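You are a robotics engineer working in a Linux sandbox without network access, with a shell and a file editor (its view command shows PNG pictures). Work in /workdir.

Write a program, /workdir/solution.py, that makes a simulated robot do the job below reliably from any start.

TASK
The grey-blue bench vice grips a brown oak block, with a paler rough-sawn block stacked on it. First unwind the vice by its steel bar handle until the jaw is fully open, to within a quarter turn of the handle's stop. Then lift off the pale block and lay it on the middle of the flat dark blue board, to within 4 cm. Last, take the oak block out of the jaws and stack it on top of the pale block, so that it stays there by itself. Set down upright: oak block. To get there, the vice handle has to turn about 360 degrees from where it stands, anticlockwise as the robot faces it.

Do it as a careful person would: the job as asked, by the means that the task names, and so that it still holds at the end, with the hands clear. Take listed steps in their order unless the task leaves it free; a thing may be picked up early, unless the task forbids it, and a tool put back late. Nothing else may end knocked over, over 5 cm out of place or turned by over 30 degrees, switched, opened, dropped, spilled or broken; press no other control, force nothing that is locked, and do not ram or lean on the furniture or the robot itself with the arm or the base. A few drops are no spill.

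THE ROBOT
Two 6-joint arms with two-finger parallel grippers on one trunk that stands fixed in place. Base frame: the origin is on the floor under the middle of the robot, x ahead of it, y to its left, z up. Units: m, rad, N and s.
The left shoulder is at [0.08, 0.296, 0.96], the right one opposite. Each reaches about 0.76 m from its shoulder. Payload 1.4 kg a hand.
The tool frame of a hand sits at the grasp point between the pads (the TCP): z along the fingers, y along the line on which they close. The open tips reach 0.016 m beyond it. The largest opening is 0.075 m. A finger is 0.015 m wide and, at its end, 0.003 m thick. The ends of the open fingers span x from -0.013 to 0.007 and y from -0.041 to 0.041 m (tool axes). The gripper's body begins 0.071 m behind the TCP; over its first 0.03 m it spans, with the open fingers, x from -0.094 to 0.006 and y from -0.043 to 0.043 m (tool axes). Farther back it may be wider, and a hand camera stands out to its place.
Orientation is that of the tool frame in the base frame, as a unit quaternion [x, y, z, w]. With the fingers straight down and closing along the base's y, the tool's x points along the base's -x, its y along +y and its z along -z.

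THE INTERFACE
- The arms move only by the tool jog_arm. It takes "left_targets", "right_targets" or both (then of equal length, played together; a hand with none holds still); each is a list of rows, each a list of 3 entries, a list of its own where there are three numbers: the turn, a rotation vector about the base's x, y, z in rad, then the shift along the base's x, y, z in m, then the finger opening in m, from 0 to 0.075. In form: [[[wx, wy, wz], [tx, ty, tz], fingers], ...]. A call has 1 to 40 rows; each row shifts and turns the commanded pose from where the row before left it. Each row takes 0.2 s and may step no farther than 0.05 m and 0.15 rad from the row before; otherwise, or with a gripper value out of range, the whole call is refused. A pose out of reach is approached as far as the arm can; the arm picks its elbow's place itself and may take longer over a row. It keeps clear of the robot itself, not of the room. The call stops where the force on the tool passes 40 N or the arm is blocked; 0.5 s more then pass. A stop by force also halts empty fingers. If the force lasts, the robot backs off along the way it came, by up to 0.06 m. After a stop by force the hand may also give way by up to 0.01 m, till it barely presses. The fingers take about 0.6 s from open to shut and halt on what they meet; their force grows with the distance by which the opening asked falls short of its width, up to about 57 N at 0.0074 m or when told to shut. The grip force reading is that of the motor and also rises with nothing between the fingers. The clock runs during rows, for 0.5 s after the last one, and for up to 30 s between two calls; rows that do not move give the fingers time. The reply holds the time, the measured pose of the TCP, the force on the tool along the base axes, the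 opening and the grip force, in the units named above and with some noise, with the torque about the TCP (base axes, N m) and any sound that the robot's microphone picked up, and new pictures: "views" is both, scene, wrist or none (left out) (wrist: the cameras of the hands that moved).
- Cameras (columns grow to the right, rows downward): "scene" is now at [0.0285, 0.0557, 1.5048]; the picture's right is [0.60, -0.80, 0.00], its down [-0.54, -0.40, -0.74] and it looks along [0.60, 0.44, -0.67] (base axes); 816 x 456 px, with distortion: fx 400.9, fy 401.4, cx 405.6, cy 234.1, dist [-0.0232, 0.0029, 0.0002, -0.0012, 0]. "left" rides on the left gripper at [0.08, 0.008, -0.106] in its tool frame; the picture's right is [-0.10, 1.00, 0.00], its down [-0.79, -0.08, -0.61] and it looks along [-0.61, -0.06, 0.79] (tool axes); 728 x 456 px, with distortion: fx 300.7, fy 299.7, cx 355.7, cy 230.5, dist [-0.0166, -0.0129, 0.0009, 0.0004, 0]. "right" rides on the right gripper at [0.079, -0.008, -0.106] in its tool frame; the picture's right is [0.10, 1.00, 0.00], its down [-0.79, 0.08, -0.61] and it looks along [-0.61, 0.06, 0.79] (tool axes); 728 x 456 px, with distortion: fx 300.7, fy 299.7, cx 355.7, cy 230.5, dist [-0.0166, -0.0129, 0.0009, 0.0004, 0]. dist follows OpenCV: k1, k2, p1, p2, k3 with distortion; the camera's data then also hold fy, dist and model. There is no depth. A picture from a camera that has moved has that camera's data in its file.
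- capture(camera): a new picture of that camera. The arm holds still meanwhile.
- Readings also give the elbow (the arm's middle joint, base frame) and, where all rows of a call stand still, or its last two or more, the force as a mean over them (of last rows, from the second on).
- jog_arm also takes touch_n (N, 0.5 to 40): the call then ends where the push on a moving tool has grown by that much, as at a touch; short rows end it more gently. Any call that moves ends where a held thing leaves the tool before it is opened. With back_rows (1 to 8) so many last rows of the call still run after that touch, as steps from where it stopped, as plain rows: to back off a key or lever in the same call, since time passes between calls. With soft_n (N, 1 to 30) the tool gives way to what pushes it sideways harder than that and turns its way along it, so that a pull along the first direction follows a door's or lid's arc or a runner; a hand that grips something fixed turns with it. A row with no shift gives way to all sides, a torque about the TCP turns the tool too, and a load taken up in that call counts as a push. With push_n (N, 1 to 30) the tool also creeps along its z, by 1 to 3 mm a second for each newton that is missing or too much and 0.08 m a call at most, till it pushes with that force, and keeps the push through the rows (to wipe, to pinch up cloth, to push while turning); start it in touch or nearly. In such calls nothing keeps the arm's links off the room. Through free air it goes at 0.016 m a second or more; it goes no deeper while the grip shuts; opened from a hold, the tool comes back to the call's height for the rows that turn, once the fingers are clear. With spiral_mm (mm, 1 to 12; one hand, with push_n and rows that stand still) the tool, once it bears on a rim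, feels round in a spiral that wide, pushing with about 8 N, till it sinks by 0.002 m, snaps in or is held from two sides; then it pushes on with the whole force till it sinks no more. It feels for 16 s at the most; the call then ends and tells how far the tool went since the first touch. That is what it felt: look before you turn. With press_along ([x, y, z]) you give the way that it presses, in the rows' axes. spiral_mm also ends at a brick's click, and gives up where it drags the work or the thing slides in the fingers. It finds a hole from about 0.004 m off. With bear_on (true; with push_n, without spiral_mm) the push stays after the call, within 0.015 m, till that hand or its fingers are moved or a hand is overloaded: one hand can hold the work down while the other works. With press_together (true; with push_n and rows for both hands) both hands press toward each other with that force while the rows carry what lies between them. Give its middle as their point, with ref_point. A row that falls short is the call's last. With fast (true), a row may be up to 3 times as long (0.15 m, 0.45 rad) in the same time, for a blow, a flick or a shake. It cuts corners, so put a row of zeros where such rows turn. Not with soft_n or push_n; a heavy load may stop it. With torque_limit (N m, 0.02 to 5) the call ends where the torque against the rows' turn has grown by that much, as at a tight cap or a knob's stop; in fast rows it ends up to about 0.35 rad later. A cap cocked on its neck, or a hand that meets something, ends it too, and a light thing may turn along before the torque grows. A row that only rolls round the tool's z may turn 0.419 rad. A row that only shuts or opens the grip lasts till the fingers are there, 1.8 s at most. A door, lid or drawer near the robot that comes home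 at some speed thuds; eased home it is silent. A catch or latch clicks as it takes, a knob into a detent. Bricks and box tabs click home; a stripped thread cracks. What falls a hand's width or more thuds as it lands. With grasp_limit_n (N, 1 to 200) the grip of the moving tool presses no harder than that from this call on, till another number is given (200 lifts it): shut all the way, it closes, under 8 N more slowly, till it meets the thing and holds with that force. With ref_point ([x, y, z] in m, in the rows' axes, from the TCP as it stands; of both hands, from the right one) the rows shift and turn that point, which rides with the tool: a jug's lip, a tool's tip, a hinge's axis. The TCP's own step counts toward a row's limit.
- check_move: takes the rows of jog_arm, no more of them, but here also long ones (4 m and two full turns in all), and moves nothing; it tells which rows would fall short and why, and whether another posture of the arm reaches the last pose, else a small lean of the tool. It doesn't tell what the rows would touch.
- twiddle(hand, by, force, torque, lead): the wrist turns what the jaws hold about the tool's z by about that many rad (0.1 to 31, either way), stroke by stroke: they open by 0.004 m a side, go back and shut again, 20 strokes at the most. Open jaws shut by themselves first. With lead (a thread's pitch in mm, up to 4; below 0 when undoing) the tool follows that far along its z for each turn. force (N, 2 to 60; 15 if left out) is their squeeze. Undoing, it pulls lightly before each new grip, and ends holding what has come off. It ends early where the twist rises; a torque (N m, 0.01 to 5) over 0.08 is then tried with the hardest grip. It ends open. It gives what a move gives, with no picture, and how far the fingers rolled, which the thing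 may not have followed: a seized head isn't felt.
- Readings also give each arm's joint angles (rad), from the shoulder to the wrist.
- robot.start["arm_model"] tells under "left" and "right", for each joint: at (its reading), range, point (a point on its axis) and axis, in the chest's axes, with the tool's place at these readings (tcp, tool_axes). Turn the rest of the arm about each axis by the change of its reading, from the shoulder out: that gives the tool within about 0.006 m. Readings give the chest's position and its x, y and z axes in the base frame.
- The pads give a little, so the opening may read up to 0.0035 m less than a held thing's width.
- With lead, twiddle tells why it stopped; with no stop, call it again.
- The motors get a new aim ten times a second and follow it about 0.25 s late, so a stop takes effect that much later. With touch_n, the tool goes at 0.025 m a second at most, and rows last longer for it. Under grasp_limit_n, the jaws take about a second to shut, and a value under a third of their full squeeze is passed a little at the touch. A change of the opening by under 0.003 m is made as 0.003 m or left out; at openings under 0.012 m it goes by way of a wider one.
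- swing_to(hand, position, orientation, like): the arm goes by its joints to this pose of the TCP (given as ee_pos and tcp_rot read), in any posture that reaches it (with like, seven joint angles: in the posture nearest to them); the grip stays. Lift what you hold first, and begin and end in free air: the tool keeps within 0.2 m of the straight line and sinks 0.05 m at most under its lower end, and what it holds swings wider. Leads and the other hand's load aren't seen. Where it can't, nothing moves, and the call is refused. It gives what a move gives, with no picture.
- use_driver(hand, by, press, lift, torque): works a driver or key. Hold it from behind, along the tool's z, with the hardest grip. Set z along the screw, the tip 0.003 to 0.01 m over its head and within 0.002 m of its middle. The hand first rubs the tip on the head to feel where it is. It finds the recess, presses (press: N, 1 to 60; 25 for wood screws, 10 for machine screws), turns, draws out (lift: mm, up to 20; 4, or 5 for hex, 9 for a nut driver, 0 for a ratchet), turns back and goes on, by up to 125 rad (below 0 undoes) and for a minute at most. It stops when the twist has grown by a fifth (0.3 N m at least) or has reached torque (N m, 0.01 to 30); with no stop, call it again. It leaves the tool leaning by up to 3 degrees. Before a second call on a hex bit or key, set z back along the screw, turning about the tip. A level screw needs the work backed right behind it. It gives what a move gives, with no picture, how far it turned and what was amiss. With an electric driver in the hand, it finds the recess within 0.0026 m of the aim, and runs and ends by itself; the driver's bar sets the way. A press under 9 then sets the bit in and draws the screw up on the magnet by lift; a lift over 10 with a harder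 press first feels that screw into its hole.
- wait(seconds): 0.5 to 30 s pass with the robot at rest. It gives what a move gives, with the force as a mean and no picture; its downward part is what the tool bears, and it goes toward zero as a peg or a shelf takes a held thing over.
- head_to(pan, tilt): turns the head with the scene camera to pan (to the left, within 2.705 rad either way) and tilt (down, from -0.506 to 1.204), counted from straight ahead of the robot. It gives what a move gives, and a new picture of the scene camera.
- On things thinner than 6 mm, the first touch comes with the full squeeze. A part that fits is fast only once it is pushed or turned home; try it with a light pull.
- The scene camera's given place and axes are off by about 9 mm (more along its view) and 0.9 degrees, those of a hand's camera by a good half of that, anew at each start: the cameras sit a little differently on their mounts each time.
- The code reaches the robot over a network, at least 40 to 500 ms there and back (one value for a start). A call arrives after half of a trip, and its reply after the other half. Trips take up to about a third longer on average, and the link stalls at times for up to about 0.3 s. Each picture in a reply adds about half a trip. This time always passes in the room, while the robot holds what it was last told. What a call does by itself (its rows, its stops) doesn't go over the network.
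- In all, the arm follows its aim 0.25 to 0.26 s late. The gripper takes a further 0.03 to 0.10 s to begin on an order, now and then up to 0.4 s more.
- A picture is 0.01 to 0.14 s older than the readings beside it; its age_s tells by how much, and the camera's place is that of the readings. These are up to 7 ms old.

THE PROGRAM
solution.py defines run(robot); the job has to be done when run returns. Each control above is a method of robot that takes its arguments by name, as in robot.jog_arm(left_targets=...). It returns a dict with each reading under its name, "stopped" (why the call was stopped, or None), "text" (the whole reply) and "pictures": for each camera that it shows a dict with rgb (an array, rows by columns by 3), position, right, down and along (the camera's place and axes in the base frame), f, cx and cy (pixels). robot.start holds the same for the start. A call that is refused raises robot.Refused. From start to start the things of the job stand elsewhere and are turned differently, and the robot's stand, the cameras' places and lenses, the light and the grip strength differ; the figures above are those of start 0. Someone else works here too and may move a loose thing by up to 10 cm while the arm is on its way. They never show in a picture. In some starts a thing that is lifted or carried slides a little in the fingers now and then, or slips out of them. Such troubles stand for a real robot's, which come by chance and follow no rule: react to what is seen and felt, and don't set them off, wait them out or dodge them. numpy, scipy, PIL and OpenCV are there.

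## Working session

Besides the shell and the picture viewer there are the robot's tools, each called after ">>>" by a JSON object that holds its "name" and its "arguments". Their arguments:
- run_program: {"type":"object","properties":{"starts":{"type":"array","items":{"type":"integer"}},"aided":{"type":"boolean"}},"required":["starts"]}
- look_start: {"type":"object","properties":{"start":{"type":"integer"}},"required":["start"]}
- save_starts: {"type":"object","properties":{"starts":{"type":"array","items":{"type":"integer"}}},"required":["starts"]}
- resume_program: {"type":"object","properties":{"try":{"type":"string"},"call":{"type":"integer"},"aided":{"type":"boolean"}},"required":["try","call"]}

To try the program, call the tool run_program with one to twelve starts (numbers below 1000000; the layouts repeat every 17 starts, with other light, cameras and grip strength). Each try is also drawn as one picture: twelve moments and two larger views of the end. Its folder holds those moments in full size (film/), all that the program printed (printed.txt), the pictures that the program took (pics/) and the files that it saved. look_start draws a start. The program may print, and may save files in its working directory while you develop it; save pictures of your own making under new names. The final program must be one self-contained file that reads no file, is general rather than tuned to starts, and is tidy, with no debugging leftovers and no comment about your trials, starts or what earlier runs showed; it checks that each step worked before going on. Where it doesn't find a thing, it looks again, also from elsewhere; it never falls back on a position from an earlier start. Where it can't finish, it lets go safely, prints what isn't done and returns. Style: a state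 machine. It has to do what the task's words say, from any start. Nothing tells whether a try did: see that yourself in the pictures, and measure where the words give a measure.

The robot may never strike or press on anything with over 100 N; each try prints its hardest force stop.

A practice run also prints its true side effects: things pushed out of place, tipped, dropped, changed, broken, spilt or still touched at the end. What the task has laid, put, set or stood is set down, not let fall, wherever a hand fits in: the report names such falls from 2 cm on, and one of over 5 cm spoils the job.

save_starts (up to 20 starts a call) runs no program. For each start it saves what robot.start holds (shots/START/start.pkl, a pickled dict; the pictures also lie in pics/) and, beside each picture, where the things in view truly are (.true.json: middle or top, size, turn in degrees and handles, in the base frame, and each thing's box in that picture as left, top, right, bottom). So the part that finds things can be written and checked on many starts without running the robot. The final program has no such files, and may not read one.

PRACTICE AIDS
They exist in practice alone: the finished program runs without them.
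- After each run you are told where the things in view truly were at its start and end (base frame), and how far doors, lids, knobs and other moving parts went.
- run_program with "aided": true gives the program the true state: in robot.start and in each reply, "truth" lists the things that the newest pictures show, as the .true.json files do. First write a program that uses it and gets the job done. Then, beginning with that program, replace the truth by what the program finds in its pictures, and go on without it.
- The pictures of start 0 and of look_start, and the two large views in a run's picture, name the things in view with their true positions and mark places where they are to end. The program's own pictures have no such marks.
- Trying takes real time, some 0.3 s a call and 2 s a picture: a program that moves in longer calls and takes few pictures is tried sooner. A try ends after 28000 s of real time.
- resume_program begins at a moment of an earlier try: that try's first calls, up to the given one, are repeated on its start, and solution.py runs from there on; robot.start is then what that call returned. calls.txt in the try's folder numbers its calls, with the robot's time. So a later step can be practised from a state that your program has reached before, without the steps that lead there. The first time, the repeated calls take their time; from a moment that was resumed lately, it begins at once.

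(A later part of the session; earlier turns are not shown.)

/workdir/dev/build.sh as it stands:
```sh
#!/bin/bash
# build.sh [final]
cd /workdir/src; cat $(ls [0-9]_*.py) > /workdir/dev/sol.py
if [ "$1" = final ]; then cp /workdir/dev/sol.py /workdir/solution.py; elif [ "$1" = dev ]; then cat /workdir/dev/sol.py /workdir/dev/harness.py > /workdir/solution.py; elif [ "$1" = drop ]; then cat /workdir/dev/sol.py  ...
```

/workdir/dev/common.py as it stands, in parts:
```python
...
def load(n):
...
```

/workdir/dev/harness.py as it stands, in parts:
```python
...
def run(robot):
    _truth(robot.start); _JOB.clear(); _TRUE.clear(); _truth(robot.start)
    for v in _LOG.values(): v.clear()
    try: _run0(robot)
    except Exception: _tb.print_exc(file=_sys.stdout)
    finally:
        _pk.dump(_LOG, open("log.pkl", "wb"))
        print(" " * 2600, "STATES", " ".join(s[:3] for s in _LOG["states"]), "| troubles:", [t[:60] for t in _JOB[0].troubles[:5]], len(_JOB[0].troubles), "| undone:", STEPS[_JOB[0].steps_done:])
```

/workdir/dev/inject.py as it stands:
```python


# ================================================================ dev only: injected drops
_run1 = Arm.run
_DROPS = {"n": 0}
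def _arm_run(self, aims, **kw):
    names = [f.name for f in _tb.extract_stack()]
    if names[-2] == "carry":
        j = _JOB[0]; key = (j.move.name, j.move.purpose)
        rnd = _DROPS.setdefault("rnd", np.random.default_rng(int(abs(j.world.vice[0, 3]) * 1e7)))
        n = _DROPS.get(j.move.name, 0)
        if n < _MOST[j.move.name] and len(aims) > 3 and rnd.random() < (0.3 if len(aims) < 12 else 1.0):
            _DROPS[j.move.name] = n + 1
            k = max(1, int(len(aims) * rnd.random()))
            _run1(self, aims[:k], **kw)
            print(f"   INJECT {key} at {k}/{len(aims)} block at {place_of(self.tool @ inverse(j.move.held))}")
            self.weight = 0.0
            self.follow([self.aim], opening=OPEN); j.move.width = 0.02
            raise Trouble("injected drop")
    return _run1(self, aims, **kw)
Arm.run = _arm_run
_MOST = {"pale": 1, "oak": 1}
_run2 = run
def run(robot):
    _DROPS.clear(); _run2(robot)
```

```bash
cd /workdir; grep -c blocked runs/013*/printed.txt; python dev/show.py 13_57 91 106 | cut -c1-170; echo; python dev/show.py 13_49 48 117 | cut -c1-190 | grep -v "settle/hold"
```

```text
runs/013_start49/printed.txt:1
runs/013_start57/printed.txt:2
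runs/013_start74/printed.txt:0
 #91 place/set_down/hold l n=5 t=221.8 p=[0.754 0.224 1.028] e=[2 -1 9] [-1 -2 0] w=0.044 F=[4.5, 0.0, 3.1] m=54
 #92 place/set_down/move l n=3 t=223.0 p=[0.754 0.223 1.028] e=[2 -1 16] [-1 -2 0] w=0.044 F=[-2.4, 0.4, 3.4] m=57
 #93 capture place
 truth pale[0.812, 0.221, 0.942]y85t0 oak[0.824, 0.22, 1.007]y175t5 board[0.835, 0.219, 0.909]y54t0 h1.1
 fit v13 see_held oak [0.821 0.217 0.990] y-4.5 t0.2 -true=[-2 -3 -17] moved=[14 4 1] [-0.2 0 1.1] found=0.72 col=0.94 n=58 merit=0.40
 fit v13 see_held oak [0.824 0.217 0.989] y-4.5 t0.4 -true=[1 -2 -18] moved=[1 0 0] [-0.3 -0.3 1.1] found=0.78 col=0.96 n=59 merit=0.47
 #94 place/lift/hold l n=4 t=225.3 p=[0.754 0.224 1.031] e=[2 -1 19] [-1 -3 0] w=0.044 F=[2.8, -0.6, 0.1] m=57
 #95 place/lift/move l n=4 t=226.7 p=[0.754 0.223 1.031] e=[2 -2 0] [-1 -1 0] w=0.044 F=[-4.2, 1.3, -6.1] m=51
 #96 place/move l n=4 t=228.1 p=[0.738 0.222 1.049] e=[3 -1 -8] [-1 1 0] w=0.044 F=[14.4, -1.0, -3.3] m=62
 #97 place/settle/hold l n=2 t=229.0 p=[0.736 0.222 1.054] e=[2 0 -3] [0 0 0] w=0.044 F=[8.2, -0.6, -3.7] m=62
 #98 place/settle/hold l n=2 t=230.1 p=[0.735 0.222 1.055] e=[0 -1 -3] [0 0 0] w=0.044 F=[14.1, -0.9, -2.8] m=62
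 #99 place/settle/hold l n=2 t=231.6 p=[0.732 0.223 1.028] e=[-3 0 -30] [0 5 0] w=0.044 F=[-0.6, -0.2, -0.3] m=62
 !! stopped in row 2 (left hand): the arm was blocked; the commanded pose is now the measured one ['stopped in row 2 (left hand): the arm was blocked;
 #100 place l n=13 t=234.8 p=[0.733 0.223 1.031] e=[-2 0 3] [0 0 0] w=0.044 F=[0.7, 0.3, -0.6] m=72
 #101 place/set_down/hold l n=5 t=236.3 p=[0.733 0.222 1.027] e=[-1 -1 0] [0 0 0] w=0.044 F=[-4.7, 0.8, -0.4] m=72
 #102 place/set_down/move l n=3 t=237.5 p=[0.734 0.223 1.026] e=[-1 1 6] [0 0 0] w=0.044 F=[0.0, -0.6, 3.5] m=75
 #103 capture place
 truth pale[0.812, 0.222, 0.944]y85t2 oak[0.803, 0.22, 1.004]y174t4 board[0.835, 0.219, 0.909]y54t0 h1.1
 fit v14 see_held oak [0.808 0.216 0.989] y-6.4 t0.3 -true=[5 -4 -15] moved=[4 -1 1] [0.1 -0.3 -0.9] found=0.80 col=0.94 n=54 merit=0.49
 fit v14 see_held oak [0.807 0.216 0.989] y-6.4 t0.3 -true=[5 -4 -14] moved=[6 0 1] [0.1 -0.3 -0.9] found=0.81 col=0.94 n=54 merit=0.49
 #104 place/let_go/relax l n=1 t=239.2 p=[0.734 0.224 1.027] e=[0 1 1] [0 0 0] w=0.044 F=[0.5, -1.3, 1.3] m=74
 #105 place/let_go/hold l n=1 t=240.2 p=[0.733 0.223 1.027] e=[0 -1 1] [0 0 0] w=0.074 F=[1.9, 0.2, 0.3] m=74
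 #106 place/let_go l n=8 t=242.4 p=[0.659 0.231 1.020] e=[0 0 -7] [0 1 0] w=0.074 F=[5.8, -0.5, -0.5] m=133
 -> ASSESS cpu=1.6 turned=369 slant=369 lbias=[4 6 21][-1.7 -3.9 -2] rbias=[4 6 21][0 0 0]
== ASSESS

 #49 place r n=8 t=142.4 p=[0.541 0.139 0.931] e=[2 0 5] [0 0 0] w=0.044 F=[-0.5, 0.1, 0.5] m=116
 #50 place/set_down/hold r n=5 t=144.1 p=[0.539 0.138 0.924] e=[0 -1 -2] [0 0 0] w=0.044 F=[-0.4, 0.3, 2.1] m=116
 #51 place/set_down/move r n=3 t=145.3 p=[0.540 0.139 0.924] e=[1 0 6] [0 0 0] w=0.044 F=[-1.7, -0.5, 2.9] m=117
 #52 capture place
 truth pale[0.567, 0.17, 0.923]y136t1 oak[0.736, 0.001, 0.995]y135t0 board[0.749, 0.319, 0.909]y115t0 h1.0
 fit v8 see_held pale [0.570 0.178 0.911] y46.3 t0.3 -true=[3 8 -12] moved=[-2 1 0] [-0.2 -0.2 -0.1] found=0.92 col=0.79 n=48 merit=0.55
 fit v8 see_held pale [0.57 0.178 0.911] y46.3 t0.3 -true=[3 8 -12] moved=[-1 1 0] [-0.2 -0.2 -0.1] found=0.92 col=0.79 n=48 merit=0.55
 #53 place/let_go/relax r n=1 t=147.2 p=[0.539 0.140 0.925] e=[-1 1 1] [0 0 0] w=0.044 F=[4.2, 4.2, -0.9] m=116
 #54 place/let_go/hold r n=1 t=148.2 p=[0.54 0.140 0.925] e=[-1 1 1] [0 0 0] w=0.074 F=[1.8, 1.4, -0.6] m=116
 #55 place/let_go r n=8 t=150.5 p=[0.486 0.081 0.936] e=[-1 1 -1] [0 0 0] w=0.074 F=[5.2, 5.4, -2.5] m=116
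 -> ASSESS cpu=0.9 turned=358 slant=358 lbias=[-8 -2 21][0 0 0] rbias=[-8 -2 21][-0.4 -2 -0.8]
== ASSESS
 #56 assess/park/travel r n=24 t=157.4 p=[0.357 -0.421 1.251] e=[-1 0 2] [-1 0 0] w=0.074 F=[0.4, 1.4, -2.1] m=77
 #57 capture assess
 truth pale[0.567, 0.17, 0.922]y136t0 oak[0.736, 0.001, 0.995]y135t0 board[0.749, 0.319, 0.909]y115t0 h1.0
 fit v9 search board [0.749 0.329 0.895] y116.0 t0.2 -true=[1 11 -13] moved=[1 0 -1] [-0.2 0 0] found=1.00 col=0.75 n=93 merit=0.71
 fit v9 search oak [0.744 0.012 0.984] y136.2 t0.4 -true=[8 11 -11] moved=[0 1 0] [-0.1 -0.4 -0.2] found=0.98 col=0.88 n=84 merit=0.74
 fit v9 search pale [0.569 0.178 0.911] y46.8 t0.5 -true=[2 8 -11] moved=[-1 0 0] [-0.1 -0.1 0.5] found=0.88 col=0.75 n=103 merit=0.56
 -> PICK cpu=7.2 turned=358 slant=358 lbias=[-8 -2 21][0 0 0] rbias=[-8 -2 21][-0.4 -2 -0.8]
 MOVE pale left lay d=0.045 h=0.004 pitch=35 goal=[0.749 0.329 0.927] y6
== PICK
 #58 pick/travel l n=24 t=170.3 p=[0.485 0.089 0.970] e=[0 1 1] [0 0 0] w=0.074 F=[-7.0, 9.2, -2.6] m=16
 #59 capture pick/take_bearings
 fit v10 take_bearings moved=[0 -17 1] [0.9 -3.9 -3.1] found=0.66 col=0.77 n=475 merit=0.36
 fit v10 <lambda> pale [0.569 0.155 0.941] y44.1 t5.1 -true=[3 -14 19] moved=[0 0 0] [0.8 -0.9 0.4] found=0.87 col=0.73 n=100 merit=0.54
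 fit v10 <lambda> pale [0.546 0.184 0.943] y38.9 t3.4 -true=[-20 15 22] moved=[-24 29 3] [-0.5 0.6 -4.9] found=0.46 col=0.94 n=139 merit=0.19
 #60 pick/move l n=2 t=174.2 p=[0.485 0.088 0.966] e=[0 0 -3] [0 0 0] w=0.074 F=[6.2, -10.0, 2.5] m=-1
 #61 pick/grip/move l n=10 t=176.9 p=[0.538 0.144 0.918] e=[0 -1 3] [0 0 0] w=0.074 F=[3.6, -3.3, 1.4] m=49
 #63 pick/grip/hold l n=1 t=179.5 p=[0.537 0.145 0.912] e=[-1 0 -3] [0 0 0] w=0.044 F=[1.1, -2.0, 1.2] m=49
 #64 pick/lift/hold l n=4 t=181.0 p=[0.539 0.146 0.913] e=[1 1 -1] [0 0 0] w=0.044 F=[0.7, -0.7, -0.7] m=49
 #65 pick/lift/move l n=6 t=182.8 p=[0.537 0.147 0.940] e=[0 2 -4] [1 1 0] w=0.044 F=[-1.4, 1.7, -3.9] m=36
 -> CARRY cpu=4.1 turned=358 slant=358 lbias=[-7 -20 21][1.7 -4.8 -2.7] rbias=[-8 -2 21][-0.4 -2 -0.8]
== CARRY
 #66 carry l n=2 t=184.0 p=[0.537 0.147 0.940] e=[0 2 -4] [1 1 -1] w=0.044 F=[-0.8, 1.6, -3.9] m=36
 #67 carry l n=22 t=186.6 p=[0.591 0.195 0.971] e=[-113 -131 13] [-1 -3 30] w=0.0 F=[0.7, -1.0, 0.1] m=30
 !! stopped in row 8 (left hand): the held thing left the tool; the commanded pose is now the measured one ['stopped in row 8 (left hand): the held th
carry: the left arm stopped: stopped in row 8 (left hand): the held thing left the tool; the commanded pose is now the measured one
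 -> RECOVER cpu=0.2 turned=358 slant=358 lbias=[-7 -20 21][1.7 -4.8 -2.7] rbias=[-8 -2 21][-0.4 -2 -0.8]
== RECOVER
 #68 free_hand/let_go/relax l n=1 t=187.5 p=[0.591 0.195 0.971] e=[0 0 0] [0 0 0] w=0.0 F=[-0.8, -0.3, -0.6] m=59
 #69 free_hand/let_go/hold l n=1 t=188.9 p=[0.591 0.195 0.971] e=[0 0 0] [0 0 0] w=0.074 F=[0.1, 0.1, 0.5] m=59
 #70 recover/free_hand/let_go l n=10 t=191.6 p=[0.526 0.151 1.018] e=[0 2 -5] [0 1 0] w=0.074 F=[-0.1, 2.1, -2.5] m=52
 -> ASSESS cpu=0.0 turned=358 slant=358 lbias=[-7 -20 21][1.7 -4.8 -2.7] rbias=[-8 -2 21][-0.4 -2 -0.8]
== ASSESS
 #71 assess/park/travel l n=23 t=198.3 p=[0.211 0.599 1.251] e=[1 -2 0] [0 0 0] w=0.074 F=[2.5, -0.8, -1.8] m=77
 #72 capture assess
 truth pale[0.598, 0.184, 0.922]y127t0 oak[0.736, 0.001, 0.995]y135t0 board[0.749, 0.319, 0.909]y115t0 h1.0
 fit v11 search board [0.750 0.330 0.895] y116.0 t0.3 -true=[1 11 -14] moved=[1 0 0] [-0.3 0.1 -0.1] found=0.97 col=0.73 n=93 merit=0.65
 fit v11 search oak [0.744 0.012 0.984] y136.2 t0.4 -true=[8 11 -11] moved=[0 1 0] [-0.1 -0.4 -0.2] found=0.98 col=0.88 n=84 merit=0.74
 fit v11 search pale [0.600 0.192 0.911] y37.9 t0.3 -true=[3 9 -11] moved=[-1 -3 0] [-0.1 -0.3 -2.1] found=0.86 col=0.74 n=101 merit=0.53  (+9 next ['0.52', '0.18'])
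 -> PICK cpu=8.1 turned=358 slant=358 lbias=[-7 -20 21][1.7 -4.8 -2.7] rbias=[-8 -2 21][-0.4 -2 -0.8]
 MOVE pale left lay d=0.045 h=0.004 pitch=35 goal=[0.750 0.330 0.927] y6
== PICK
 #73 pick/travel l n=24 t=212.1 p=[0.503 0.117 0.970] e=[-1 0 1] [0 0 0] w=0.074 F=[-1.5, 2.8, 0.1] m=56
 #74 capture pick/take_bearings
 fit v12 take_bearings moved=[-3 1 6] [-0.5 0.8 1.3] found=0.65 col=0.71 n=567 merit=0.33
 fit v12 <lambda> pale [0.597 0.173 0.946] y36.6 t4.0 -true=[-1 -11 24] moved=[1 0 -1] [-0.2 0.2 0] found=0.83 col=0.36 n=84 merit=0.32
 fit v12 <lambda> pale [0.545 0.204 0.943] y44.7 t4.9 -true=[-53 21 22] moved=[-51 32 -3] [0.2 -0.6 8.1] found=0.49 col=0.90 n=95 merit=0.19
 #75 pick/move l n=1 t=215.8 p=[0.503 0.117 0.969] e=[-1 0 0] [0 1 0] w=0.074 F=[-6.3, 7.5, -2.7] m=55
 #76 pick/grip/move l n=10 t=218.5 p=[0.564 0.164 0.917] e=[-1 0 2] [0 0 0] w=0.074 F=[-0.9, 0.1, 1.5] m=71
 #77 pick/grip/hold l n=1 t=220.2 p=[0.565 0.165 0.915] e=[0 0 0] [0 0 0] w=0.044 F=[0.3, -0.7, 2.7] m=71
 #78 pick/lift/hold l n=4 t=221.8 p=[0.566 0.165 0.917] e=[1 0 2] [0 -1 0] w=0.044 F=[2.5, -2.9, 0.5] m=71
 #79 pick/lift/move l n=6 t=223.7 p=[0.565 0.165 0.941] e=[0 1 -4] [0 1 0] w=0.044 F=[-0.5, 0.1, -4.3] m=58
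 -> CARRY cpu=4.1 turned=358 slant=358 lbias=[-9 -18 27][1.1 -3.8 -1.4] rbias=[-8 -2 21][-0.4 -2 -0.8]
== CARRY
 #80 carry l n=2 t=224.9 p=[0.565 0.165 0.941] e=[0 1 -4] [0 1 0] w=0.044 F=[0.5, -0.7, -3.7] m=58
 #81 carry l n=19 t=229.4 p=[0.706 0.326 0.966] e=[1 1 5] [0 -1 0] w=0.044 F=[-10.7, 0.3, -4.6] m=27
 #83 capture carry
 truth pale[0.745, 0.31, 0.962]y94t9 oak[0.736, 0.001, 0.995]y135t0 board[0.749, 0.319, 0.909]y115t0 h1.0
 fit v13 see_held pale [0.748 0.323 0.958] y4.7 t0.5 -true=[3 14 -3] moved=[-2 -6 -2] [-0.3 -0.1 -1.2] found=0.70 col=0.53 n=49 merit=0.25
 fit v13 search board [0.751 0.331 0.895] y115.6 t0.1 -true=[2 12 -14] moved=[1 1 0] [-0.1 0.1 -0.3] found=0.95 col=0.63 n=56 merit=0.52
 -> PLACE cpu=0.9 turned=358 slant=358 lbias=[-9 -18 27][1.1 -3.8 -1.4] rbias=[-8 -2 21][-0.4 -2 -0.8]
== PLACE
 #84 place/move l n=1 t=232.2 p=[0.707 0.331 0.964] e=[0 0 2] [0 0 0] w=0.044 F=[2.4, 0.5, -0.5] m=23
 #85 place l n=8 t=234.5 p=[0.716 0.332 0.950] e=[8 1 17] [0 -3 0] w=0.044 F=[7.2, -0.4, 1.0] m=35
 #86 place/set_down/hold l n=5 t=236.3 p=[0.715 0.332 0.948] e=[7 1 16] [0 -3 0] w=0.044 F=[-4.1, -1.2, -1.1] m=35
 #87 place/set_down/move l n=3 t=237.5 p=[0.716 0.332 0.946] e=[9 1 22] [0 -4 0] w=0.044 F=[5.9, -0.2, 2.9] m=38
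 #88 capture place
 truth pale[0.757, 0.319, 0.948]y95t6 oak[0.736, 0.001, 0.995]y135t0 board[0.749, 0.319, 0.909]y115t0 h1.0
 fit v14 see_held pale [0.763 0.333 0.927] y5.5 t0.2 -true=[7 15 -20] moved=[5 2 0] [-0.1 0.2 -0.9] found=0.82 col=0.50 n=41 merit=0.32
 fit v14 see_held pale [0.774 0.338 0.926] y5.3 t0.1 -true=[17 19 -21] moved=[-5 -2 0] [0 -0.1 -1.1] found=0.81 col=0.51 n=37 merit=0.31
 #89 place/let_go/relax l n=1 t=239.3 p=[0.717 0.332 0.947] e=[0 1 1] [0 0 0] w=0.044 F=[-7.2, -0.8, -1.6] m=37
 #90 place/let_go/hold l n=1 t=240.4 p=[0.717 0.332 0.948] e=[0 0 1] [0 0 0] w=0.074 F=[-0.6, -0.6, -0.7] m=37
 #91 place/let_go l n=10 t=243.1 p=[0.634 0.323 0.991] e=[-1 2 -5] [0 1 0] w=0.074 F=[9.2, 1.1, 1.2] m=87
 -> ASSESS cpu=0.8 turned=358 slant=358 lbias=[-9 -18 27][1.1 -3.8 -1.4] rbias=[-8 -2 21][-0.4 -2 -0.8]
== ASSESS
 #92 assess/park/travel l n=26 t=250.4 p=[0.213 0.602 1.242] e=[1 2 -2] [0 0 0] w=0.074 F=[0.3, -1.8, -5.5] m=77
 #93 capture assess
 truth pale[0.758, 0.32, 0.941]y94t0 oak[0.736, 0.001, 0.995]y135t0 board[0.749, 0.319, 0.909]y115t0 h1.0
 fit v15 search board [0.750 0.330 0.895] y116.0 t0.2 -true=[1 11 -14] moved=[0 0 0] [-0.2 -0.1 0] found=0.99 col=0.65 n=89 merit=0.63
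 fit v15 search oak [0.744 0.012 0.984] y136.1 t0.4 -true=[8 11 -11] moved=[0 1 0] [-0.1 -0.4 -0.2] found=0.98 col=0.88 n=84 merit=0.74
 fit v15 search pale [0.760 0.332 0.927] y4.9 t0.1 -true=[3 12 -13] moved=[-3 -2 0] [0 -0.1 -0.6] found=0.94 col=0.70 n=91 merit=0.60
 -> PICK cpu=2.8 turned=358 slant=358 lbias=[-9 -18 27][1.1 -3.8 -1.4] rbias=[-8 -2 21][-0.4 -2 -0.8]
 MOVE oak left stack d=0.053 h=0.004 pitch=15 goal=[0.760 0.332 0.985] y5
== PICK
 #94 pick/travel l n=26 t=259.4 p=[0.627 0.115 1.007] e=[-3 1 0] [0 0 0] w=0.074 F=[-7.7, 1.9, -0.5] m=100
 #95 capture pick/take_bearings
 fit v16 take_bearings moved=[2 1 4] [1.2 -1.8 1.5] found=0.65 col=0.54 n=613 merit=0.28
 fit v16 <lambda> oak [0.739 -0.004 1.022] y136.3 t6.2 -true=[3 -5 27] moved=[0 0 0] [0 -0.1 0] found=1.00 col=1.00 n=72 merit=0.83
 fit v16 <lambda> oak [0.739 -0.004 1.022] y136.4 t6.2 -true=[3 -5 27] moved=[0 0 0] [0 -0.1 0.1] found=1.00 col=1.00 n=72 merit=0.83
 #96 pick/move l n=1 t=262.9 p=[0.631 0.118 1.007] e=[-2 1 0] [0 0 0] w=0.074 F=[-0.3, 0.8, -0.1] m=95
 #97 pick/grip/move l n=8 t=265.2 p=[0.684 0.068 0.987] e=[-1 1 0] [0 0 0] w=0.074 F=[-10.4, 2.8, -2.5] m=46
 #98 pick/grip/hold l n=1 t=266.7 p=[0.683 0.065 0.987] e=[-3 -2 0] [0 0 0] w=0.044 F=[-4.5, 1.5, 0.5] m=46
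 #99 pick/draw_out/move l n=5 t=268.4 p=[0.661 0.079 0.987] e=[2 -1 0] [0 -1 0] w=0.044 F=[-1.3, -0.4, -1.5] m=71
 #100 pick/draw_out/relax l n=1 t=269.2 p=[0.661 0.079 0.987] e=[0 -1 0] [0 0 0] w=0.044 F=[-0.6, -0.9, -0.5] m=72
 #101 pick/draw_out/hold l n=1 t=270.3 p=[0.661 0.079 0.987] e=[0 -1 0] [0 0 0] w=0.074 F=[1.2, 0.3, 0.6] m=72
 #102 draw_out/grip/move l n=3 t=271.7 p=[0.680 0.064 0.988] e=[-2 1 1] [0 0 0] w=0.074 F=[1.7, 0.1, -0.5] m=48
 #103 draw_out/grip/hold l n=1 t=273.3 p=[0.680 0.063 0.988] e=[-2 0 0] [0 0 0] w=0.045 F=[-4.5, 2.2, 0.5] m=48
 #104 pick/lift/hold l n=4 t=274.8 p=[0.681 0.064 0.991] e=[-2 0 4] [0 0 0] w=0.045 F=[-6.0, 2.0, -2.3] m=48
 #105 pick/lift/move l n=5 t=276.4 p=[0.682 0.065 1.015] e=[0 1 -2] [0 0 1] w=0.044 F=[-1.1, 0.9, -5.1] m=36
 -> CARRY cpu=3.9 turned=358 slant=358 lbias=[-7 -17 31][2.4 -5.8 0.1] rbias=[-8 -2 21][-0.4 -2 -0.8]
== CARRY
 #106 carry l n=6 t=278.4 p=[0.683 0.065 1.079] e=[1 1 1] [0 -1 1] w=0.044 F=[-8.8, 2.0, -7.0] m=9
 #107 carry l n=23 t=284.2 p=[0.696 0.323 0.998] e=[-8 -1 -21] [0 5 -1] w=0.044 F=[0.2, -0.4, -0.6] m=73
 !! stopped in row 23 (left hand): the arm was blocked; the commanded pose is now the measured one ['stopped in row 23 (left hand): the arm was blocke
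 #108 capture carry
 truth pale[0.758, 0.32, 0.941]y94t0 oak[0.756, 0.309, 1.002]y-178t2 board[0.749, 0.319, 0.909]y115t0 h1.0
 fit v17 see_held oak [0.758 0.321 0.991] y3.8 t4.1 -true=[2 12 -11] moved=[6 -9 2] [-0.4 -0.8 -0.5] found=0.79 col=0.98 n=33 merit=0.42
 fit v17 search pale [0.761 0.333 0.927] y4.3 t0.1 -true=[3 13 -13] moved=[0 1 0] [-0.1 0.1 -0.5] found=0.96 col=0.38 n=31 merit=0.35
 -> PLACE cpu=0.8 turned=358 slant=358 lbias=[-7 -17 31][2.4 -5.8 0.1] rbias=[-8 -2 21][-0.4 -2 -0.8]
== PLACE
 #109 place l n=15 t=288.8 p=[0.697 0.334 0.995] e=[-2 0 8] [0 0 0] w=0.044 F=[-3.2, -1.0, -2.1] m=89
 #110 place/set_down/hold l n=5 t=290.4 p=[0.697 0.333 0.993] e=[-2 0 5] [0 0 0] w=0.044 F=[2.7, -0.7, 3.2] m=89
 #111 place/set_down/move l n=3 t=291.7 p=[0.697 0.333 0.992] e=[-2 0 13] [0 0 0] w=0.044 F=[-2.2, 0.3, 3.9] m=92
 #112 capture place
 truth pale[0.758, 0.32, 0.941]y94t0 oak[0.758, 0.32, 1.002]y-177t2 board[0.749, 0.319, 0.909]y115t0 h1.0
 fit v18 see_held oak [0.766 0.335 0.986] y4.2 t0.3 -true=[9 15 -16] moved=[8 4 1] [0.3 -0.2 -0.3] found=0.95 col=0.98 n=38 merit=0.64
 fit v18 see_held oak [0.769 0.335 0.985] y4.4 t0.3 -true=[11 16 -16] moved=[4 1 0] [0.3 -0.1 -0.1] found=0.95 col=0.98 n=38 merit=0.64
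 #113 place/let_go/relax l n=1 t=293.4 p=[0.697 0.332 0.994] e=[0 -1 2] [0 0 0] w=0.044 F=[2.9, 0.0, 0.2] m=89
 #114 place/let_go/hold l n=1 t=294.5 p=[0.697 0.332 0.993] e=[0 -1 2] [0 0 0] w=0.074 F=[2.8, 0.2, 0.5] m=89
 #115 place/let_go l n=8 t=296.8 p=[0.624 0.327 1.010] e=[-1 2 -3] [0 1 0] w=0.074 F=[5.1, 1.1, -0.3] m=144
 -> ASSESS cpu=0.7 turned=358 slant=358 lbias=[-7 -17 31][2.4 -5.8 0.1] rbias=[-8 -2 21][-0.4 -2 -0.8]
== ASSESS
 #116 assess/park/travel l n=25 t=303.8 p=[0.208 0.601 1.240] e=[-2 2 -1] [0 1 0] w=0.074 F=[-0.5, -0.3, -2.7] m=77
 #117 capture assess
 truth pale[0.758, 0.32, 0.941]y94t0 oak[0.759, 0.323, 0.999]y-175t0 board[0.749, 0.319, 0.909]y115t0 h1.0
 fit v19 search board [0.750 0.330 0.894] y115.9 t0.3 -true=[2 12 -14] moved=[0 0 0] [-0.3 0 -0.1] found=0.99 col=0.66 n=86 merit=0.63
 fit v19 search oak [0.762 0.336 0.985] y5.6 t0.7 -true=[3 14 -14] moved=[-7 1 0] [0.4 -0.2 1.2] found=0.91 col=0.98 n=97 merit=0.71
 fit v19 search pale [0.761 0.331 0.927] y4.8 t0.3 -true=[3 12 -13] moved=[1 0 0] [0.2 0.2 -0.1] found=0.87 col=0.56 n=72 merit=0.43
The vice is open, the pale block lies on the board and the oak block stands on it.
 -> END cpu=2.3 turned=358 slant=358 lbias=[-7 -17 31][2.4 -5.8 0.1] rbias=[-8 -2 21][-0.4 -2 -0.8]
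 STATES SUR UNW UNW UNW ASS PIC CAR PLA ASS PIC CAR REC ASS PIC CAR PLA ASS PIC CAR PLA ASS | troubles: ['the left arm stopped: stopped in row 8 (left hand): the held'] 1 | undone: ('stack t
```

```bash
cd /workdir; cat > dev/tilts.py <<'EOF'
import sys,glob,pickle,numpy as np
for n in sys.argv[1:]:
  for d in sorted(glob.glob(f'/workdir/runs/{int(n):03d}_*')):
    try: L=pickle.load(open(d+'/log.pkl','rb'))
    except Exception: continue
    o=[]
    for V in L['views']:
        if V['camera']=='scene' and V['state'] in('CARRY','PLACE') and V['truth']:
            m=V['move']; t=V['truth'][m['name']]; o.append(f"{m['name'][0]}{V['state'][0]}{t['tilt']}")
    print(d[-11:],' '.join(o))
EOF
python dev/tilts.py 8 9 10 11 13
```

```text
008_start15 pC1 pP1 pC3 pP2 oC3 oP2
/008_start2 pC0 pP1 pC3 pP2 oC2 oP2
/008_start6 pC4 pP3
/008_start7 pC3 pP1 oC3 oP1
009_start21 pC0 pP1 pC2 pP2 oC3 oP2
009_start22 pC2 pP0 pC1 pP0 oC1 oP1
009_start23 pC3 oC5 oP3
009_start25 pC0 pP0 pC2 pP0 oC5 oP2
009_start26 pC3 pP0 oC3 oP1
009_start27 pC1 pP1 pC3 pP2 pP1 oC3 oP3
009_start28 pC1 pP2 pC2 pP1 oC2 oP1 oP0
009_start29 pC4 pP3 pP2 oC1 oP0 oP1
009_start30 pC1 pP1 oC2 oP1
009_start33 pC0 pP0 pC1 pP1 oC1 oP0
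010_start34 pC91 pP91
010_start35 pC0 pP0 pC1 pP1
010_start38 
010_start40 pC0 pP2 pC0 pP1
010_start41 pC1 pP0 pC2 pP0
010_start43 
010_start46 pC1 pP0 oC1 oP0
010_start47 pC0 pP1
011_start48 pC1 pP1 pC1 pP0 oC7 oP2 oP1
011_start49 pC2 pP1 pC2 pP1 oC2
011_start50 pC0 pP1 pC2 pP0 oC1 oP2
011_start51 pC2 pP0 pC8 pP0 pP1 oC8 oP3 oP2
011_start52 pC0 pP0 pC2 pP1 oC3 oP0
011_start53 pC1 pP1 pC3 pP1 oC3 oP1
011_start54 pC1 pP1 pC1 pP1 oC1 oP0
011_start55 pC1 pP1 pC2 pP2 oC3 oP2
011_start56 pC1 pP1 pC2 pP1 oC2 oP1
011_start57 pC6 pP2 pP3 oC2
011_start58 pC2 pP1 oC5 oP2
011_start74 pC3 pP2 oC3 oP3
013_start49 pC1 pP1 pC9 pP6 oC2 oP2
013_start57 pC6 pP3 pP3 oC3 oP5 oP4
013_start74 pC3 pP2 oC4 oP2
```

```bash
cd /workdir; sed -i 's/^_MOST = .*/_MOST = {"pale": 0, "oak": 1}/' dev/inject.py; sed -i 's/| undone:", STEPS\[_JOB\[0\].steps_done:\])/| done:", _JOB[0].steps_done)/' dev/harness.py; bash dev/build.sh drop; tail -3 solution.py
```

```text
_run2 = run
def run(robot):
    _DROPS.clear(); _run2(robot)
```

>>> {"name": "run_program", "arguments": {"starts": [59,60,61,62,63,64], "aided": true}}

```text
start 59: the program ran to its end; ended at 416 s after 142 calls; force stops 0; side effects: none; picture: runs/014_start59/film.png
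truly, at the start (base frame, m): vice handle middle [0.561, 0.037, 0.955], turned to 360.2 degrees (shut 0.0, open 2000.0); rough sawn block middle [0.665, 0.142, 1.052], turned 135.0 degrees; door blank offcut middle [0.658, 0.511, 0.909], turned 123.0 degrees; oak block middle [0.666, 0.142, 0.995], turned 135.0 degrees; hinge cup mark middle [0.624, 0.489, 0.918], slid to 0.0 (shut 0.0, open 0.012); disc sander stop button middle [0.496, 0.618, 0.955], slid to -0.0 (shut 0.0, open 0.003); vice jaw middle [0.617, 0.094, 0.975], slid to 0.009 (shut 0.0, open 0.05)
truly, at the end (base frame, m): vice handle middle [0.554, 0.031, 0.955], turned to 1.1 degrees (shut 0.0, open 2000.0); rough sawn block middle [0.663, 0.515, 0.941], turned 114.0 degrees; door blank offcut middle [0.658, 0.511, 0.909], turned 123.0 degrees; oak block middle [0.669, 0.518, 0.999], turned -155.0 degrees; sanding disc middle [0.367, 0.791, 1.07], turned to 0.0 degrees (shut 0.0, open 360.0); disc sander start button middle [0.471, 0.643, 0.955], slid to -0.0 (shut 0.0, open 0.003); extractor blast gate middle [0.559, 0.796, 1.2], slid to 0.0 (shut 0.0, open 0.085); disc sander stop button middle [0.496, 0.618, 0.955], slid to -0.0 (shut 0.0, open 0.003)
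truly, parts that move: vice handle turns from 0 (shut) to 2000 (open) degrees: 360.2 at the start, -0 to 360.2 on the way, 1.1 at the end; hinge cup mark slides from 0 (shut) to 12 (open) mm: 0 at the start, 0 to 0 on the way, 0 at the end; disc sander stop button slides from 0 (shut) to 3 (open) mm: -0 at the start, -0 to -0 on the way, -0 at the end; vice jaw slides from 0 (shut) to 50 (open) mm: 9 at the start, 0 to 9 on the way, 0 at the end; sanding disc turns from 0 (shut) to 360 (open) degrees: 0 at the start, 0 to 0 on the way, 0 at the end; extractor blast gate slides from 0 (shut) to 85 (open) mm: 0 at the start, 0 to 0 on the way, 0 at the end; disc sander start button slides from 0 (shut) to 3 (open) mm: -0 at the start, -0 to -0 on the way, -0 at the end
                                                                                                                                                                                                                                                                                                                                                                                                                                                                                                                                                                                                                                                                                                                                                                                                                                                                                                                                                                                                                                                                                                                                                                                                                                                                                                                                                                                                                                                                                                                                                                                                                                                                                     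                                                                                                                                                                                                                                                                                                                                                                                                                                                                                                                                                                                                                                                                                                                                                          STATES SUR UNW UNW UNW ASS PIC CAR PLA ASS PIC CAR PLA ASS PIC CAR REC ASS PIC CAR PLA ASS PIC CAR PLA ASS | troubles: ['injected drop'] 1 | done: 2

start 60: the program ran to its end; ended at 307 s after 123 calls; force stops 0; side effects: none; picture: runs/014_start60/film.png
truly, at the start (base frame, m): vice handle middle [0.419, 0.179, 0.955], turned to 360.2 degrees (shut 0.0, open 2000.0); rough sawn block middle [0.523, 0.283, 1.052], turned 135.0 degrees; door blank offcut middle [0.648, 0.615, 0.909], turned -64.0 degrees; oak block middle [0.524, 0.284, 0.995], turned 135.0 degrees; disc sander stop button middle [0.355, 0.759, 0.955], slid to -0.0 (shut 0.0, open 0.003); vice jaw middle [0.476, 0.235, 0.975], slid to 0.009 (shut 0.0, open 0.05); disc sander start button middle [0.33, 0.785, 0.955], slid to -0.0 (shut 0.0, open 0.003)
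truly, at the end (base frame, m): vice handle middle [0.413, 0.173, 0.955], turned to 1.0 degrees (shut 0.0, open 2000.0); rough sawn block middle [0.649, 0.627, 0.941], turned 98.0 degrees; door blank offcut middle [0.648, 0.615, 0.909], turned -64.0 degrees; oak block middle [0.649, 0.627, 0.999], turned -173.0 degrees; disc sander stop button middle [0.355, 0.759, 0.955], slid to -0.0 (shut 0.0, open 0.003); disc sander start button middle [0.33, 0.785, 0.955], slid to -0.0 (shut 0.0, open 0.003); sanding disc middle [0.226, 0.933, 1.07], turned to 0.0 degrees (shut 0.0, open 360.0); extractor blast gate middle [0.418, 0.938, 1.2], slid to 0.0 (shut 0.0, open 0.085); chip extractor start button middle [0.503, 0.712, 1.54], slid to -0.0 (shut 0.0, open 0.003); chip extractor stop button middle [0.528, 0.687, 1.54], slid to -0.0 (shut 0.0, open 0.003)
truly, parts that move: vice handle turns from 0 (shut) to 2000 (open) degrees: 360.2 at the start, -0 to 360.2 on the way, 1 at the end; disc sander stop button slides from 0 (shut) to 3 (open) mm: -0 at the start, -0 to -0 on the way, -0 at the end; vice jaw slides from 0 (shut) to 50 (open) mm: 9 at the start, 0 to 9 on the way, 0 at the end; disc sander start button slides from 0 (shut) to 3 (open) mm: -0 at the start, -0 to -0 on the way, -0 at the end; sanding disc turns from 0 (shut) to 360 (open) degrees: 0 at the start, 0 to 0 on the way, 0 at the end; extractor blast gate slides from 0 (shut) to 85 (open) mm: 0 at the start, 0 to 0 on the way, 0 at the end; chip extractor stop button slides from 0 (shut) to 3 (open) mm: -0 at the start, -0 to -0 on the way, -0 at the end; chip extractor start button slides from 0 (shut) to 3 (open) mm: -0 at the start, -0 to -0 on the way, -0 at the end
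                                                                                                                                                                                                                                                                                                                                                                                                                                                                                                                                                                                                                                                                                                                                                                                                                                                                                                                                                                                                                                                                                                                                                                                                                                                                                                                                                                                                                                                                                                                                                                                                                                                                                                                                                                                                                                                                                                                                                                                                                                                                                                                                                                                                                                                                                                                                                                                                                                                               STATES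 SUR UNW UNW UNW ASS PIC CAR PLA ASS PIC CAR REC ASS PIC CAR PLA ASS PIC CAR PLA ASS | troubles: ['injected drop'] 1 | done: 2

start 61: the program ran to its end; ended at 315 s after 125 calls; force stops 0; side effects: none; picture: runs/014_start61/film.png
truly, at the start (base frame, m): vice handle middle [0.561, -0.033, 0.955], turned to 360.2 degrees (shut 0.0, open 2000.0); rough sawn block middle [0.665, 0.071, 1.052], turned 135.0 degrees; door blank offcut middle [0.73, 0.411, 0.909], turned 13.0 degrees; oak block middle [0.666, 0.072, 0.995], turned 135.0 degrees; disc sander stop button middle [0.496, 0.547, 0.955], slid to -0.0 (shut 0.0, open 0.003); disc sander start button middle [0.471, 0.573, 0.955], slid to -0.0 (shut 0.0, open 0.003); vice jaw middle [0.617, 0.023, 0.975], slid to 0.009 (shut 0.0, open 0.05)
truly, at the end (base frame, m): vice handle middle [0.554, -0.04, 0.955], turned to 0.5 degrees (shut 0.0, open 2000.0); rough sawn block middle [0.723, 0.411, 0.941], turned 101.0 degrees; door blank offcut middle [0.73, 0.411, 0.909], turned 13.0 degrees; oak block middle [0.725, 0.411, 0.999], turned -170.0 degrees; sanding disc middle [0.367, 0.721, 1.07], turned to 0.0 degrees (shut 0.0, open 360.0); extractor blast gate middle [0.559, 0.726, 1.2], slid to 0.0 (shut 0.0, open 0.085); disc sander start button middle [0.471, 0.573, 0.955], slid to -0.0 (shut 0.0, open 0.003); disc sander stop button middle [0.496, 0.547, 0.955], slid to -0.0 (shut 0.0, open 0.003)
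truly, parts that move: vice handle turns from 0 (shut) to 2000 (open) degrees: 360.2 at the start, -0 to 360.2 on the way, 0.5 at the end; disc sander stop button slides from 0 (shut) to 3 (open) mm: -0 at the start, -0 to -0 on the way, -0 at the end; disc sander start button slides from 0 (shut) to 3 (open) mm: -0 at the start, -0 to -0 on the way, -0 at the end; vice jaw slides from 0 (shut) to 50 (open) mm: 9 at the start, -0 to 9 on the way, 0 at the end; sanding disc turns from 0 (shut) to 360 (open) degrees: 0 at the start, 0 to 0 on the way, 0 at the end; extractor blast gate slides from 0 (shut) to 85 (open) mm: 0 at the start, 0 to 0 on the way, 0 at the end; hinge cup mark slides from 0 (shut) to 12 (open) mm: 0 at the start, 0 to 0 on the way, 0 at the end
                                                                                                                                                                                                                                                                                                                                                                                                                                                                                                                                                                                                                                                                                                                                                                                                                                                                                                                                                                                                                                                                                                                                                                                                                                                                                                                                                                                                                                                                                                                                                                                                                                                                                    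                                                                                                                                                                                                                                                                                                                                                                                                                                                                                                                                                                                                                                                                                                                                                                           STATES SUR UNW UNW UNW ASS PIC CAR PLA ASS PIC CAR PLA ASS PIC CAR REC ASS PIC CAR PLA ASS | troubles: ['injected drop'] 1 | done: 2

start 62: the program ran to its end; ended at 508 s after 186 calls; force stops 0; side effects: vice block tipped; vice block was dropped, not set down; picture: runs/014_start62/film.png
truly, at the start (base frame, m): vice handle middle [0.561, 0.037, 0.955], turned to 360.2 degrees (shut 0.0, open 2000.0); rough sawn block middle [0.665, 0.142, 1.052], turned 135.0 degrees; door blank offcut middle [0.641, 0.419, 0.909], turned -164.0 degrees; oak block middle [0.666, 0.142, 0.995], turned 135.0 degrees; hinge cup mark middle [0.652, 0.38, 0.918], slid to 0.0 (shut 0.0, open 0.012); disc sander stop button middle [0.496, 0.618, 0.955], slid to -0.0 (shut 0.0, open 0.003); vice jaw middle [0.617, 0.094, 0.975], slid to 0.009 (shut 0.0, open 0.05)
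truly, at the end (base frame, m): vice handle middle [0.554, 0.031, 0.955], turned to 1.1 degrees (shut 0.0, open 2000.0); rough sawn block middle [0.612, 0.517, 0.941], turned 122.0 degrees; door blank offcut middle [0.605, 0.511, 0.909], turned -164.0 degrees; oak block middle [0.786, 0.329, 0.922], turned 175.0 degrees; sanding disc middle [0.367, 0.791, 1.07], turned to 0.0 degrees (shut 0.0, open 360.0); disc sander start button middle [0.471, 0.643, 0.955], slid to -0.0 (shut 0.0, open 0.003); disc sander stop button middle [0.496, 0.618, 0.955], slid to -0.0 (shut 0.0, open 0.003); extractor blast gate middle [0.559, 0.796, 1.2], slid to 0.0 (shut 0.0, open 0.085)
truly, parts that move: vice handle turns from 0 (shut) to 2000 (open) degrees: 360.2 at the start, -0 to 360.2 on the way, 1.1 at the end; hinge cup mark slides from 0 (shut) to 12 (open) mm: 0 at the start, 0 to 0 on the way, 0 at the end; disc sander stop button slides from 0 (shut) to 3 (open) mm: -0 at the start, -0 to -0 on the way, -0 at the end; vice jaw slides from 0 (shut) to 50 (open) mm: 9 at the start, 0 to 9 on the way, 0 at the end; sanding disc turns from 0 (shut) to 360 (open) degrees: 0 at the start, 0 to 0 on the way, 0 at the end; extractor blast gate slides from 0 (shut) to 85 (open) mm: 0 at the start, 0 to 0 on the way, 0 at the end; disc sander start button slides from 0 (shut) to 3 (open) mm: -0 at the start, -0 to -0 on the way, -0 at the end
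                                                                                                                                                                                                                                                                                                                                                                                                                                                                                                                                                                                                                                                                                                                                                                                                                                                                                                                                                                                                                                                                                                                                                                                                                                                                                                                                                                                                                                                                                                                                                                                                                                                                                                                                                                                                                                                                                                                                                                                                                                                                                                                                                                      STATES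 SUR UNW UNW UNW ASS PIC CAR PLA ASS PIC CAR PLA ASS PIC CAR PLA ASS PIC CAR REC ASS PIC REC ASS PIC REC ASS PIC REC ASS PIC REC ASS REC ASS REC ASS REC ASS REC ASS GIV | troubles: ['injected drop', 'the fingers closed to 0.000 m, not to 0.070 m', 'the fingers closed to 0.000 m, not to 0.070 m', 'the fingers closed to 0.000 m, not to 0.070 m', 'the fingers closed to 0.000 m, not to 0.070 m'] 10 | done: 2

start 63: the program ran to its end; ended at 406 s after 115 calls; force stops 0; side effects: vice block tipped; vice block was dropped, not set down; vice block doesn't lie flat; picture: runs/014_start63/film.png
truly, at the start (base frame, m): vice handle middle [0.349, 0.179, 0.955], turned to 360.2 degrees (shut 0.0, open 2000.0); rough sawn block middle [0.453, 0.283, 1.052], turned 135.0 degrees; door blank offcut middle [0.58, 0.61, 0.909], turned -120.0 degrees; oak block middle [0.454, 0.284, 0.995], turned 135.0 degrees; vice jaw middle [0.405, 0.235, 0.975], slid to 0.009 (shut 0.0, open 0.05); disc sander stop button middle [0.284, 0.759, 0.955], slid to -0.0 (shut 0.0, open 0.003); disc sander start button middle [0.259, 0.785, 0.955], slid to -0.0 (shut 0.0, open 0.003); hinge cup mark middle [0.614, 0.589, 0.918], slid to 0.0 (shut 0.0, open 0.012)
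truly, at the end (base frame, m): vice handle middle [0.342, 0.173, 0.955], turned to 1.7 degrees (shut 0.0, open 2000.0); rough sawn block middle [0.594, 0.618, 0.941], turned 107.0 degrees; door blank offcut middle [0.58, 0.611, 0.909], turned -120.0 degrees; oak block middle [0.5, 0.445, 0.932], turned 151.0 degrees; disc sander stop button middle [0.284, 0.759, 0.955], slid to -0.0 (shut 0.0, open 0.003); disc sander start button middle [0.259, 0.785, 0.955], slid to -0.0 (shut 0.0, open 0.003); sanding disc middle [0.155, 0.933, 1.07], turned to 0.0 degrees (shut 0.0, open 360.0)
truly, parts that move: vice handle turns from 0 (shut) to 2000 (open) degrees: 360.2 at the start, -0 to 360.2 on the way, 1.7 at the end; vice jaw slides from 0 (shut) to 50 (open) mm: 9 at the start, 0 to 9 on the way, 0 at the end; disc sander stop button slides from 0 (shut) to 3 (open) mm: -0 at the start, -0 to -0 on the way, -0 at the end; disc sander start button slides from 0 (shut) to 3 (open) mm: -0 at the start, -0 to -0 on the way, -0 at the end; hinge cup mark slides from 0 (shut) to 12 (open) mm: 0 at the start, 0 to 0 on the way, 0 at the end; extractor blast gate slides from 0 (shut) to 85 (open) mm: 0 at the start, 0 to 0 on the way, 0 at the end; sanding disc turns from 0 (shut) to 360 (open) degrees: 0 at the start, 0 to 0 on the way, 0 at the end; chip extractor stop button slides from 0 (shut) to 3 (open) mm: -0 at the start, -0 to -0 on the way, -0 at the end
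                                                                                                                                                                                                                                                                                                                                                                                                                                                                                                                                                                                                                                                                                                                                                                                                                                                                                                                                                                                                                                                                                                                                                                                                                                                                                                                                                                                                                                                                                                                                                                                                                                                                                                                                                                                                                                                                                                                                                                                                                                                                                                                                                                                                       STATES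 SUR UNW UNW UNW ASS PIC CAR PLA ASS PIC CAR REC ASS PIC REC ASS PIC REC ASS PIC REC ASS REC ASS REC ASS REC ASS REC ASS REC ASS GIV | troubles: ['injected drop', 'the oak block is not where it was', 'the fingers closed to 0.000 m, not to 0.045 m', 'the left arm stopped: stopped in row 6 (left hand): the held', 'no grip on the oak block gets it to its place'] 10 | done: 2

start 64: the program ran to its end; ended at 331 s after 134 calls; force stops 0; side effects: none; picture: runs/014_start64/film.png
truly, at the start (base frame, m): vice handle middle [0.49, 0.179, 0.955], turned to 360.2 degrees (shut 0.0, open 2000.0); rough sawn block middle [0.594, 0.283, 1.052], turned 135.0 degrees; door blank offcut middle [0.556, 0.609, 0.909], turned -29.0 degrees; oak block middle [0.595, 0.284, 0.995], turned 135.0 degrees; vice jaw middle [0.546, 0.235, 0.975], slid to 0.009 (shut 0.0, open 0.05); hinge cup mark middle [0.576, 0.644, 0.918], slid to 0.0 (shut 0.0, open 0.012)
truly, at the end (base frame, m): vice handle middle [0.484, 0.173, 0.955], turned to 2.7 degrees (shut 0.0, open 2000.0); rough sawn block middle [0.555, 0.61, 0.941], turned 102.0 degrees; door blank offcut middle [0.557, 0.609, 0.909], turned -29.0 degrees; oak block middle [0.558, 0.612, 0.999], turned -169.0 degrees; sanding disc middle [0.296, 0.933, 1.07], turned to 0.0 degrees (shut 0.0, open 360.0); disc sander start button middle [0.4, 0.785, 0.955], slid to -0.0 (shut 0.0, open 0.003); disc sander stop button middle [0.426, 0.759, 0.955], slid to -0.0 (shut 0.0, open 0.003)
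truly, parts that move: vice handle turns from 0 (shut) to 2000 (open) degrees: 360.2 at the start, -0 to 360.2 on the way, 2.7 at the end; vice jaw slides from 0 (shut) to 50 (open) mm: 9 at the start, 0 to 9 on the way, 0.1 at the end; hinge cup mark slides from 0 (shut) to 12 (open) mm: 0 at the start, 0 to 0 on the way, 0 at the end; sanding disc turns from 0 (shut) to 360 (open) degrees: 0 at the start, 0 to 0 on the way, 0 at the end; disc sander stop button slides from 0 (shut) to 3 (open) mm: -0 at the start, -0 to -0 on the way, -0 at the end; disc sander start button slides from 0 (shut) to 3 (open) mm: -0 at the start, -0 to -0 on the way, -0 at the end; extractor blast gate slides from 0 (shut) to 85 (open) mm: 0 at the start, 0 to 0 on the way, 0 at the end
                                                                                                                                                                                                                                                                                                                                                                                                                                                                                                                                                                                                                                                                                                                                                                                                                                                                                                                                                                                                                                                                                                                                                                                                                                                                                                                                                                                                                                                                                                                                                                                                                                                                                   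                                                                                                                                                                                                                                                                                                                                                                                                                                                                                                                                                                                                                                                                                                                                                                            STATES SUR UNW UNW UNW ASS PIC CAR PLA ASS PIC CAR REC ASS PIC CAR PLA ASS PIC CAR PLA ASS | troubles: ['injected drop'] 1 | done: 2
```

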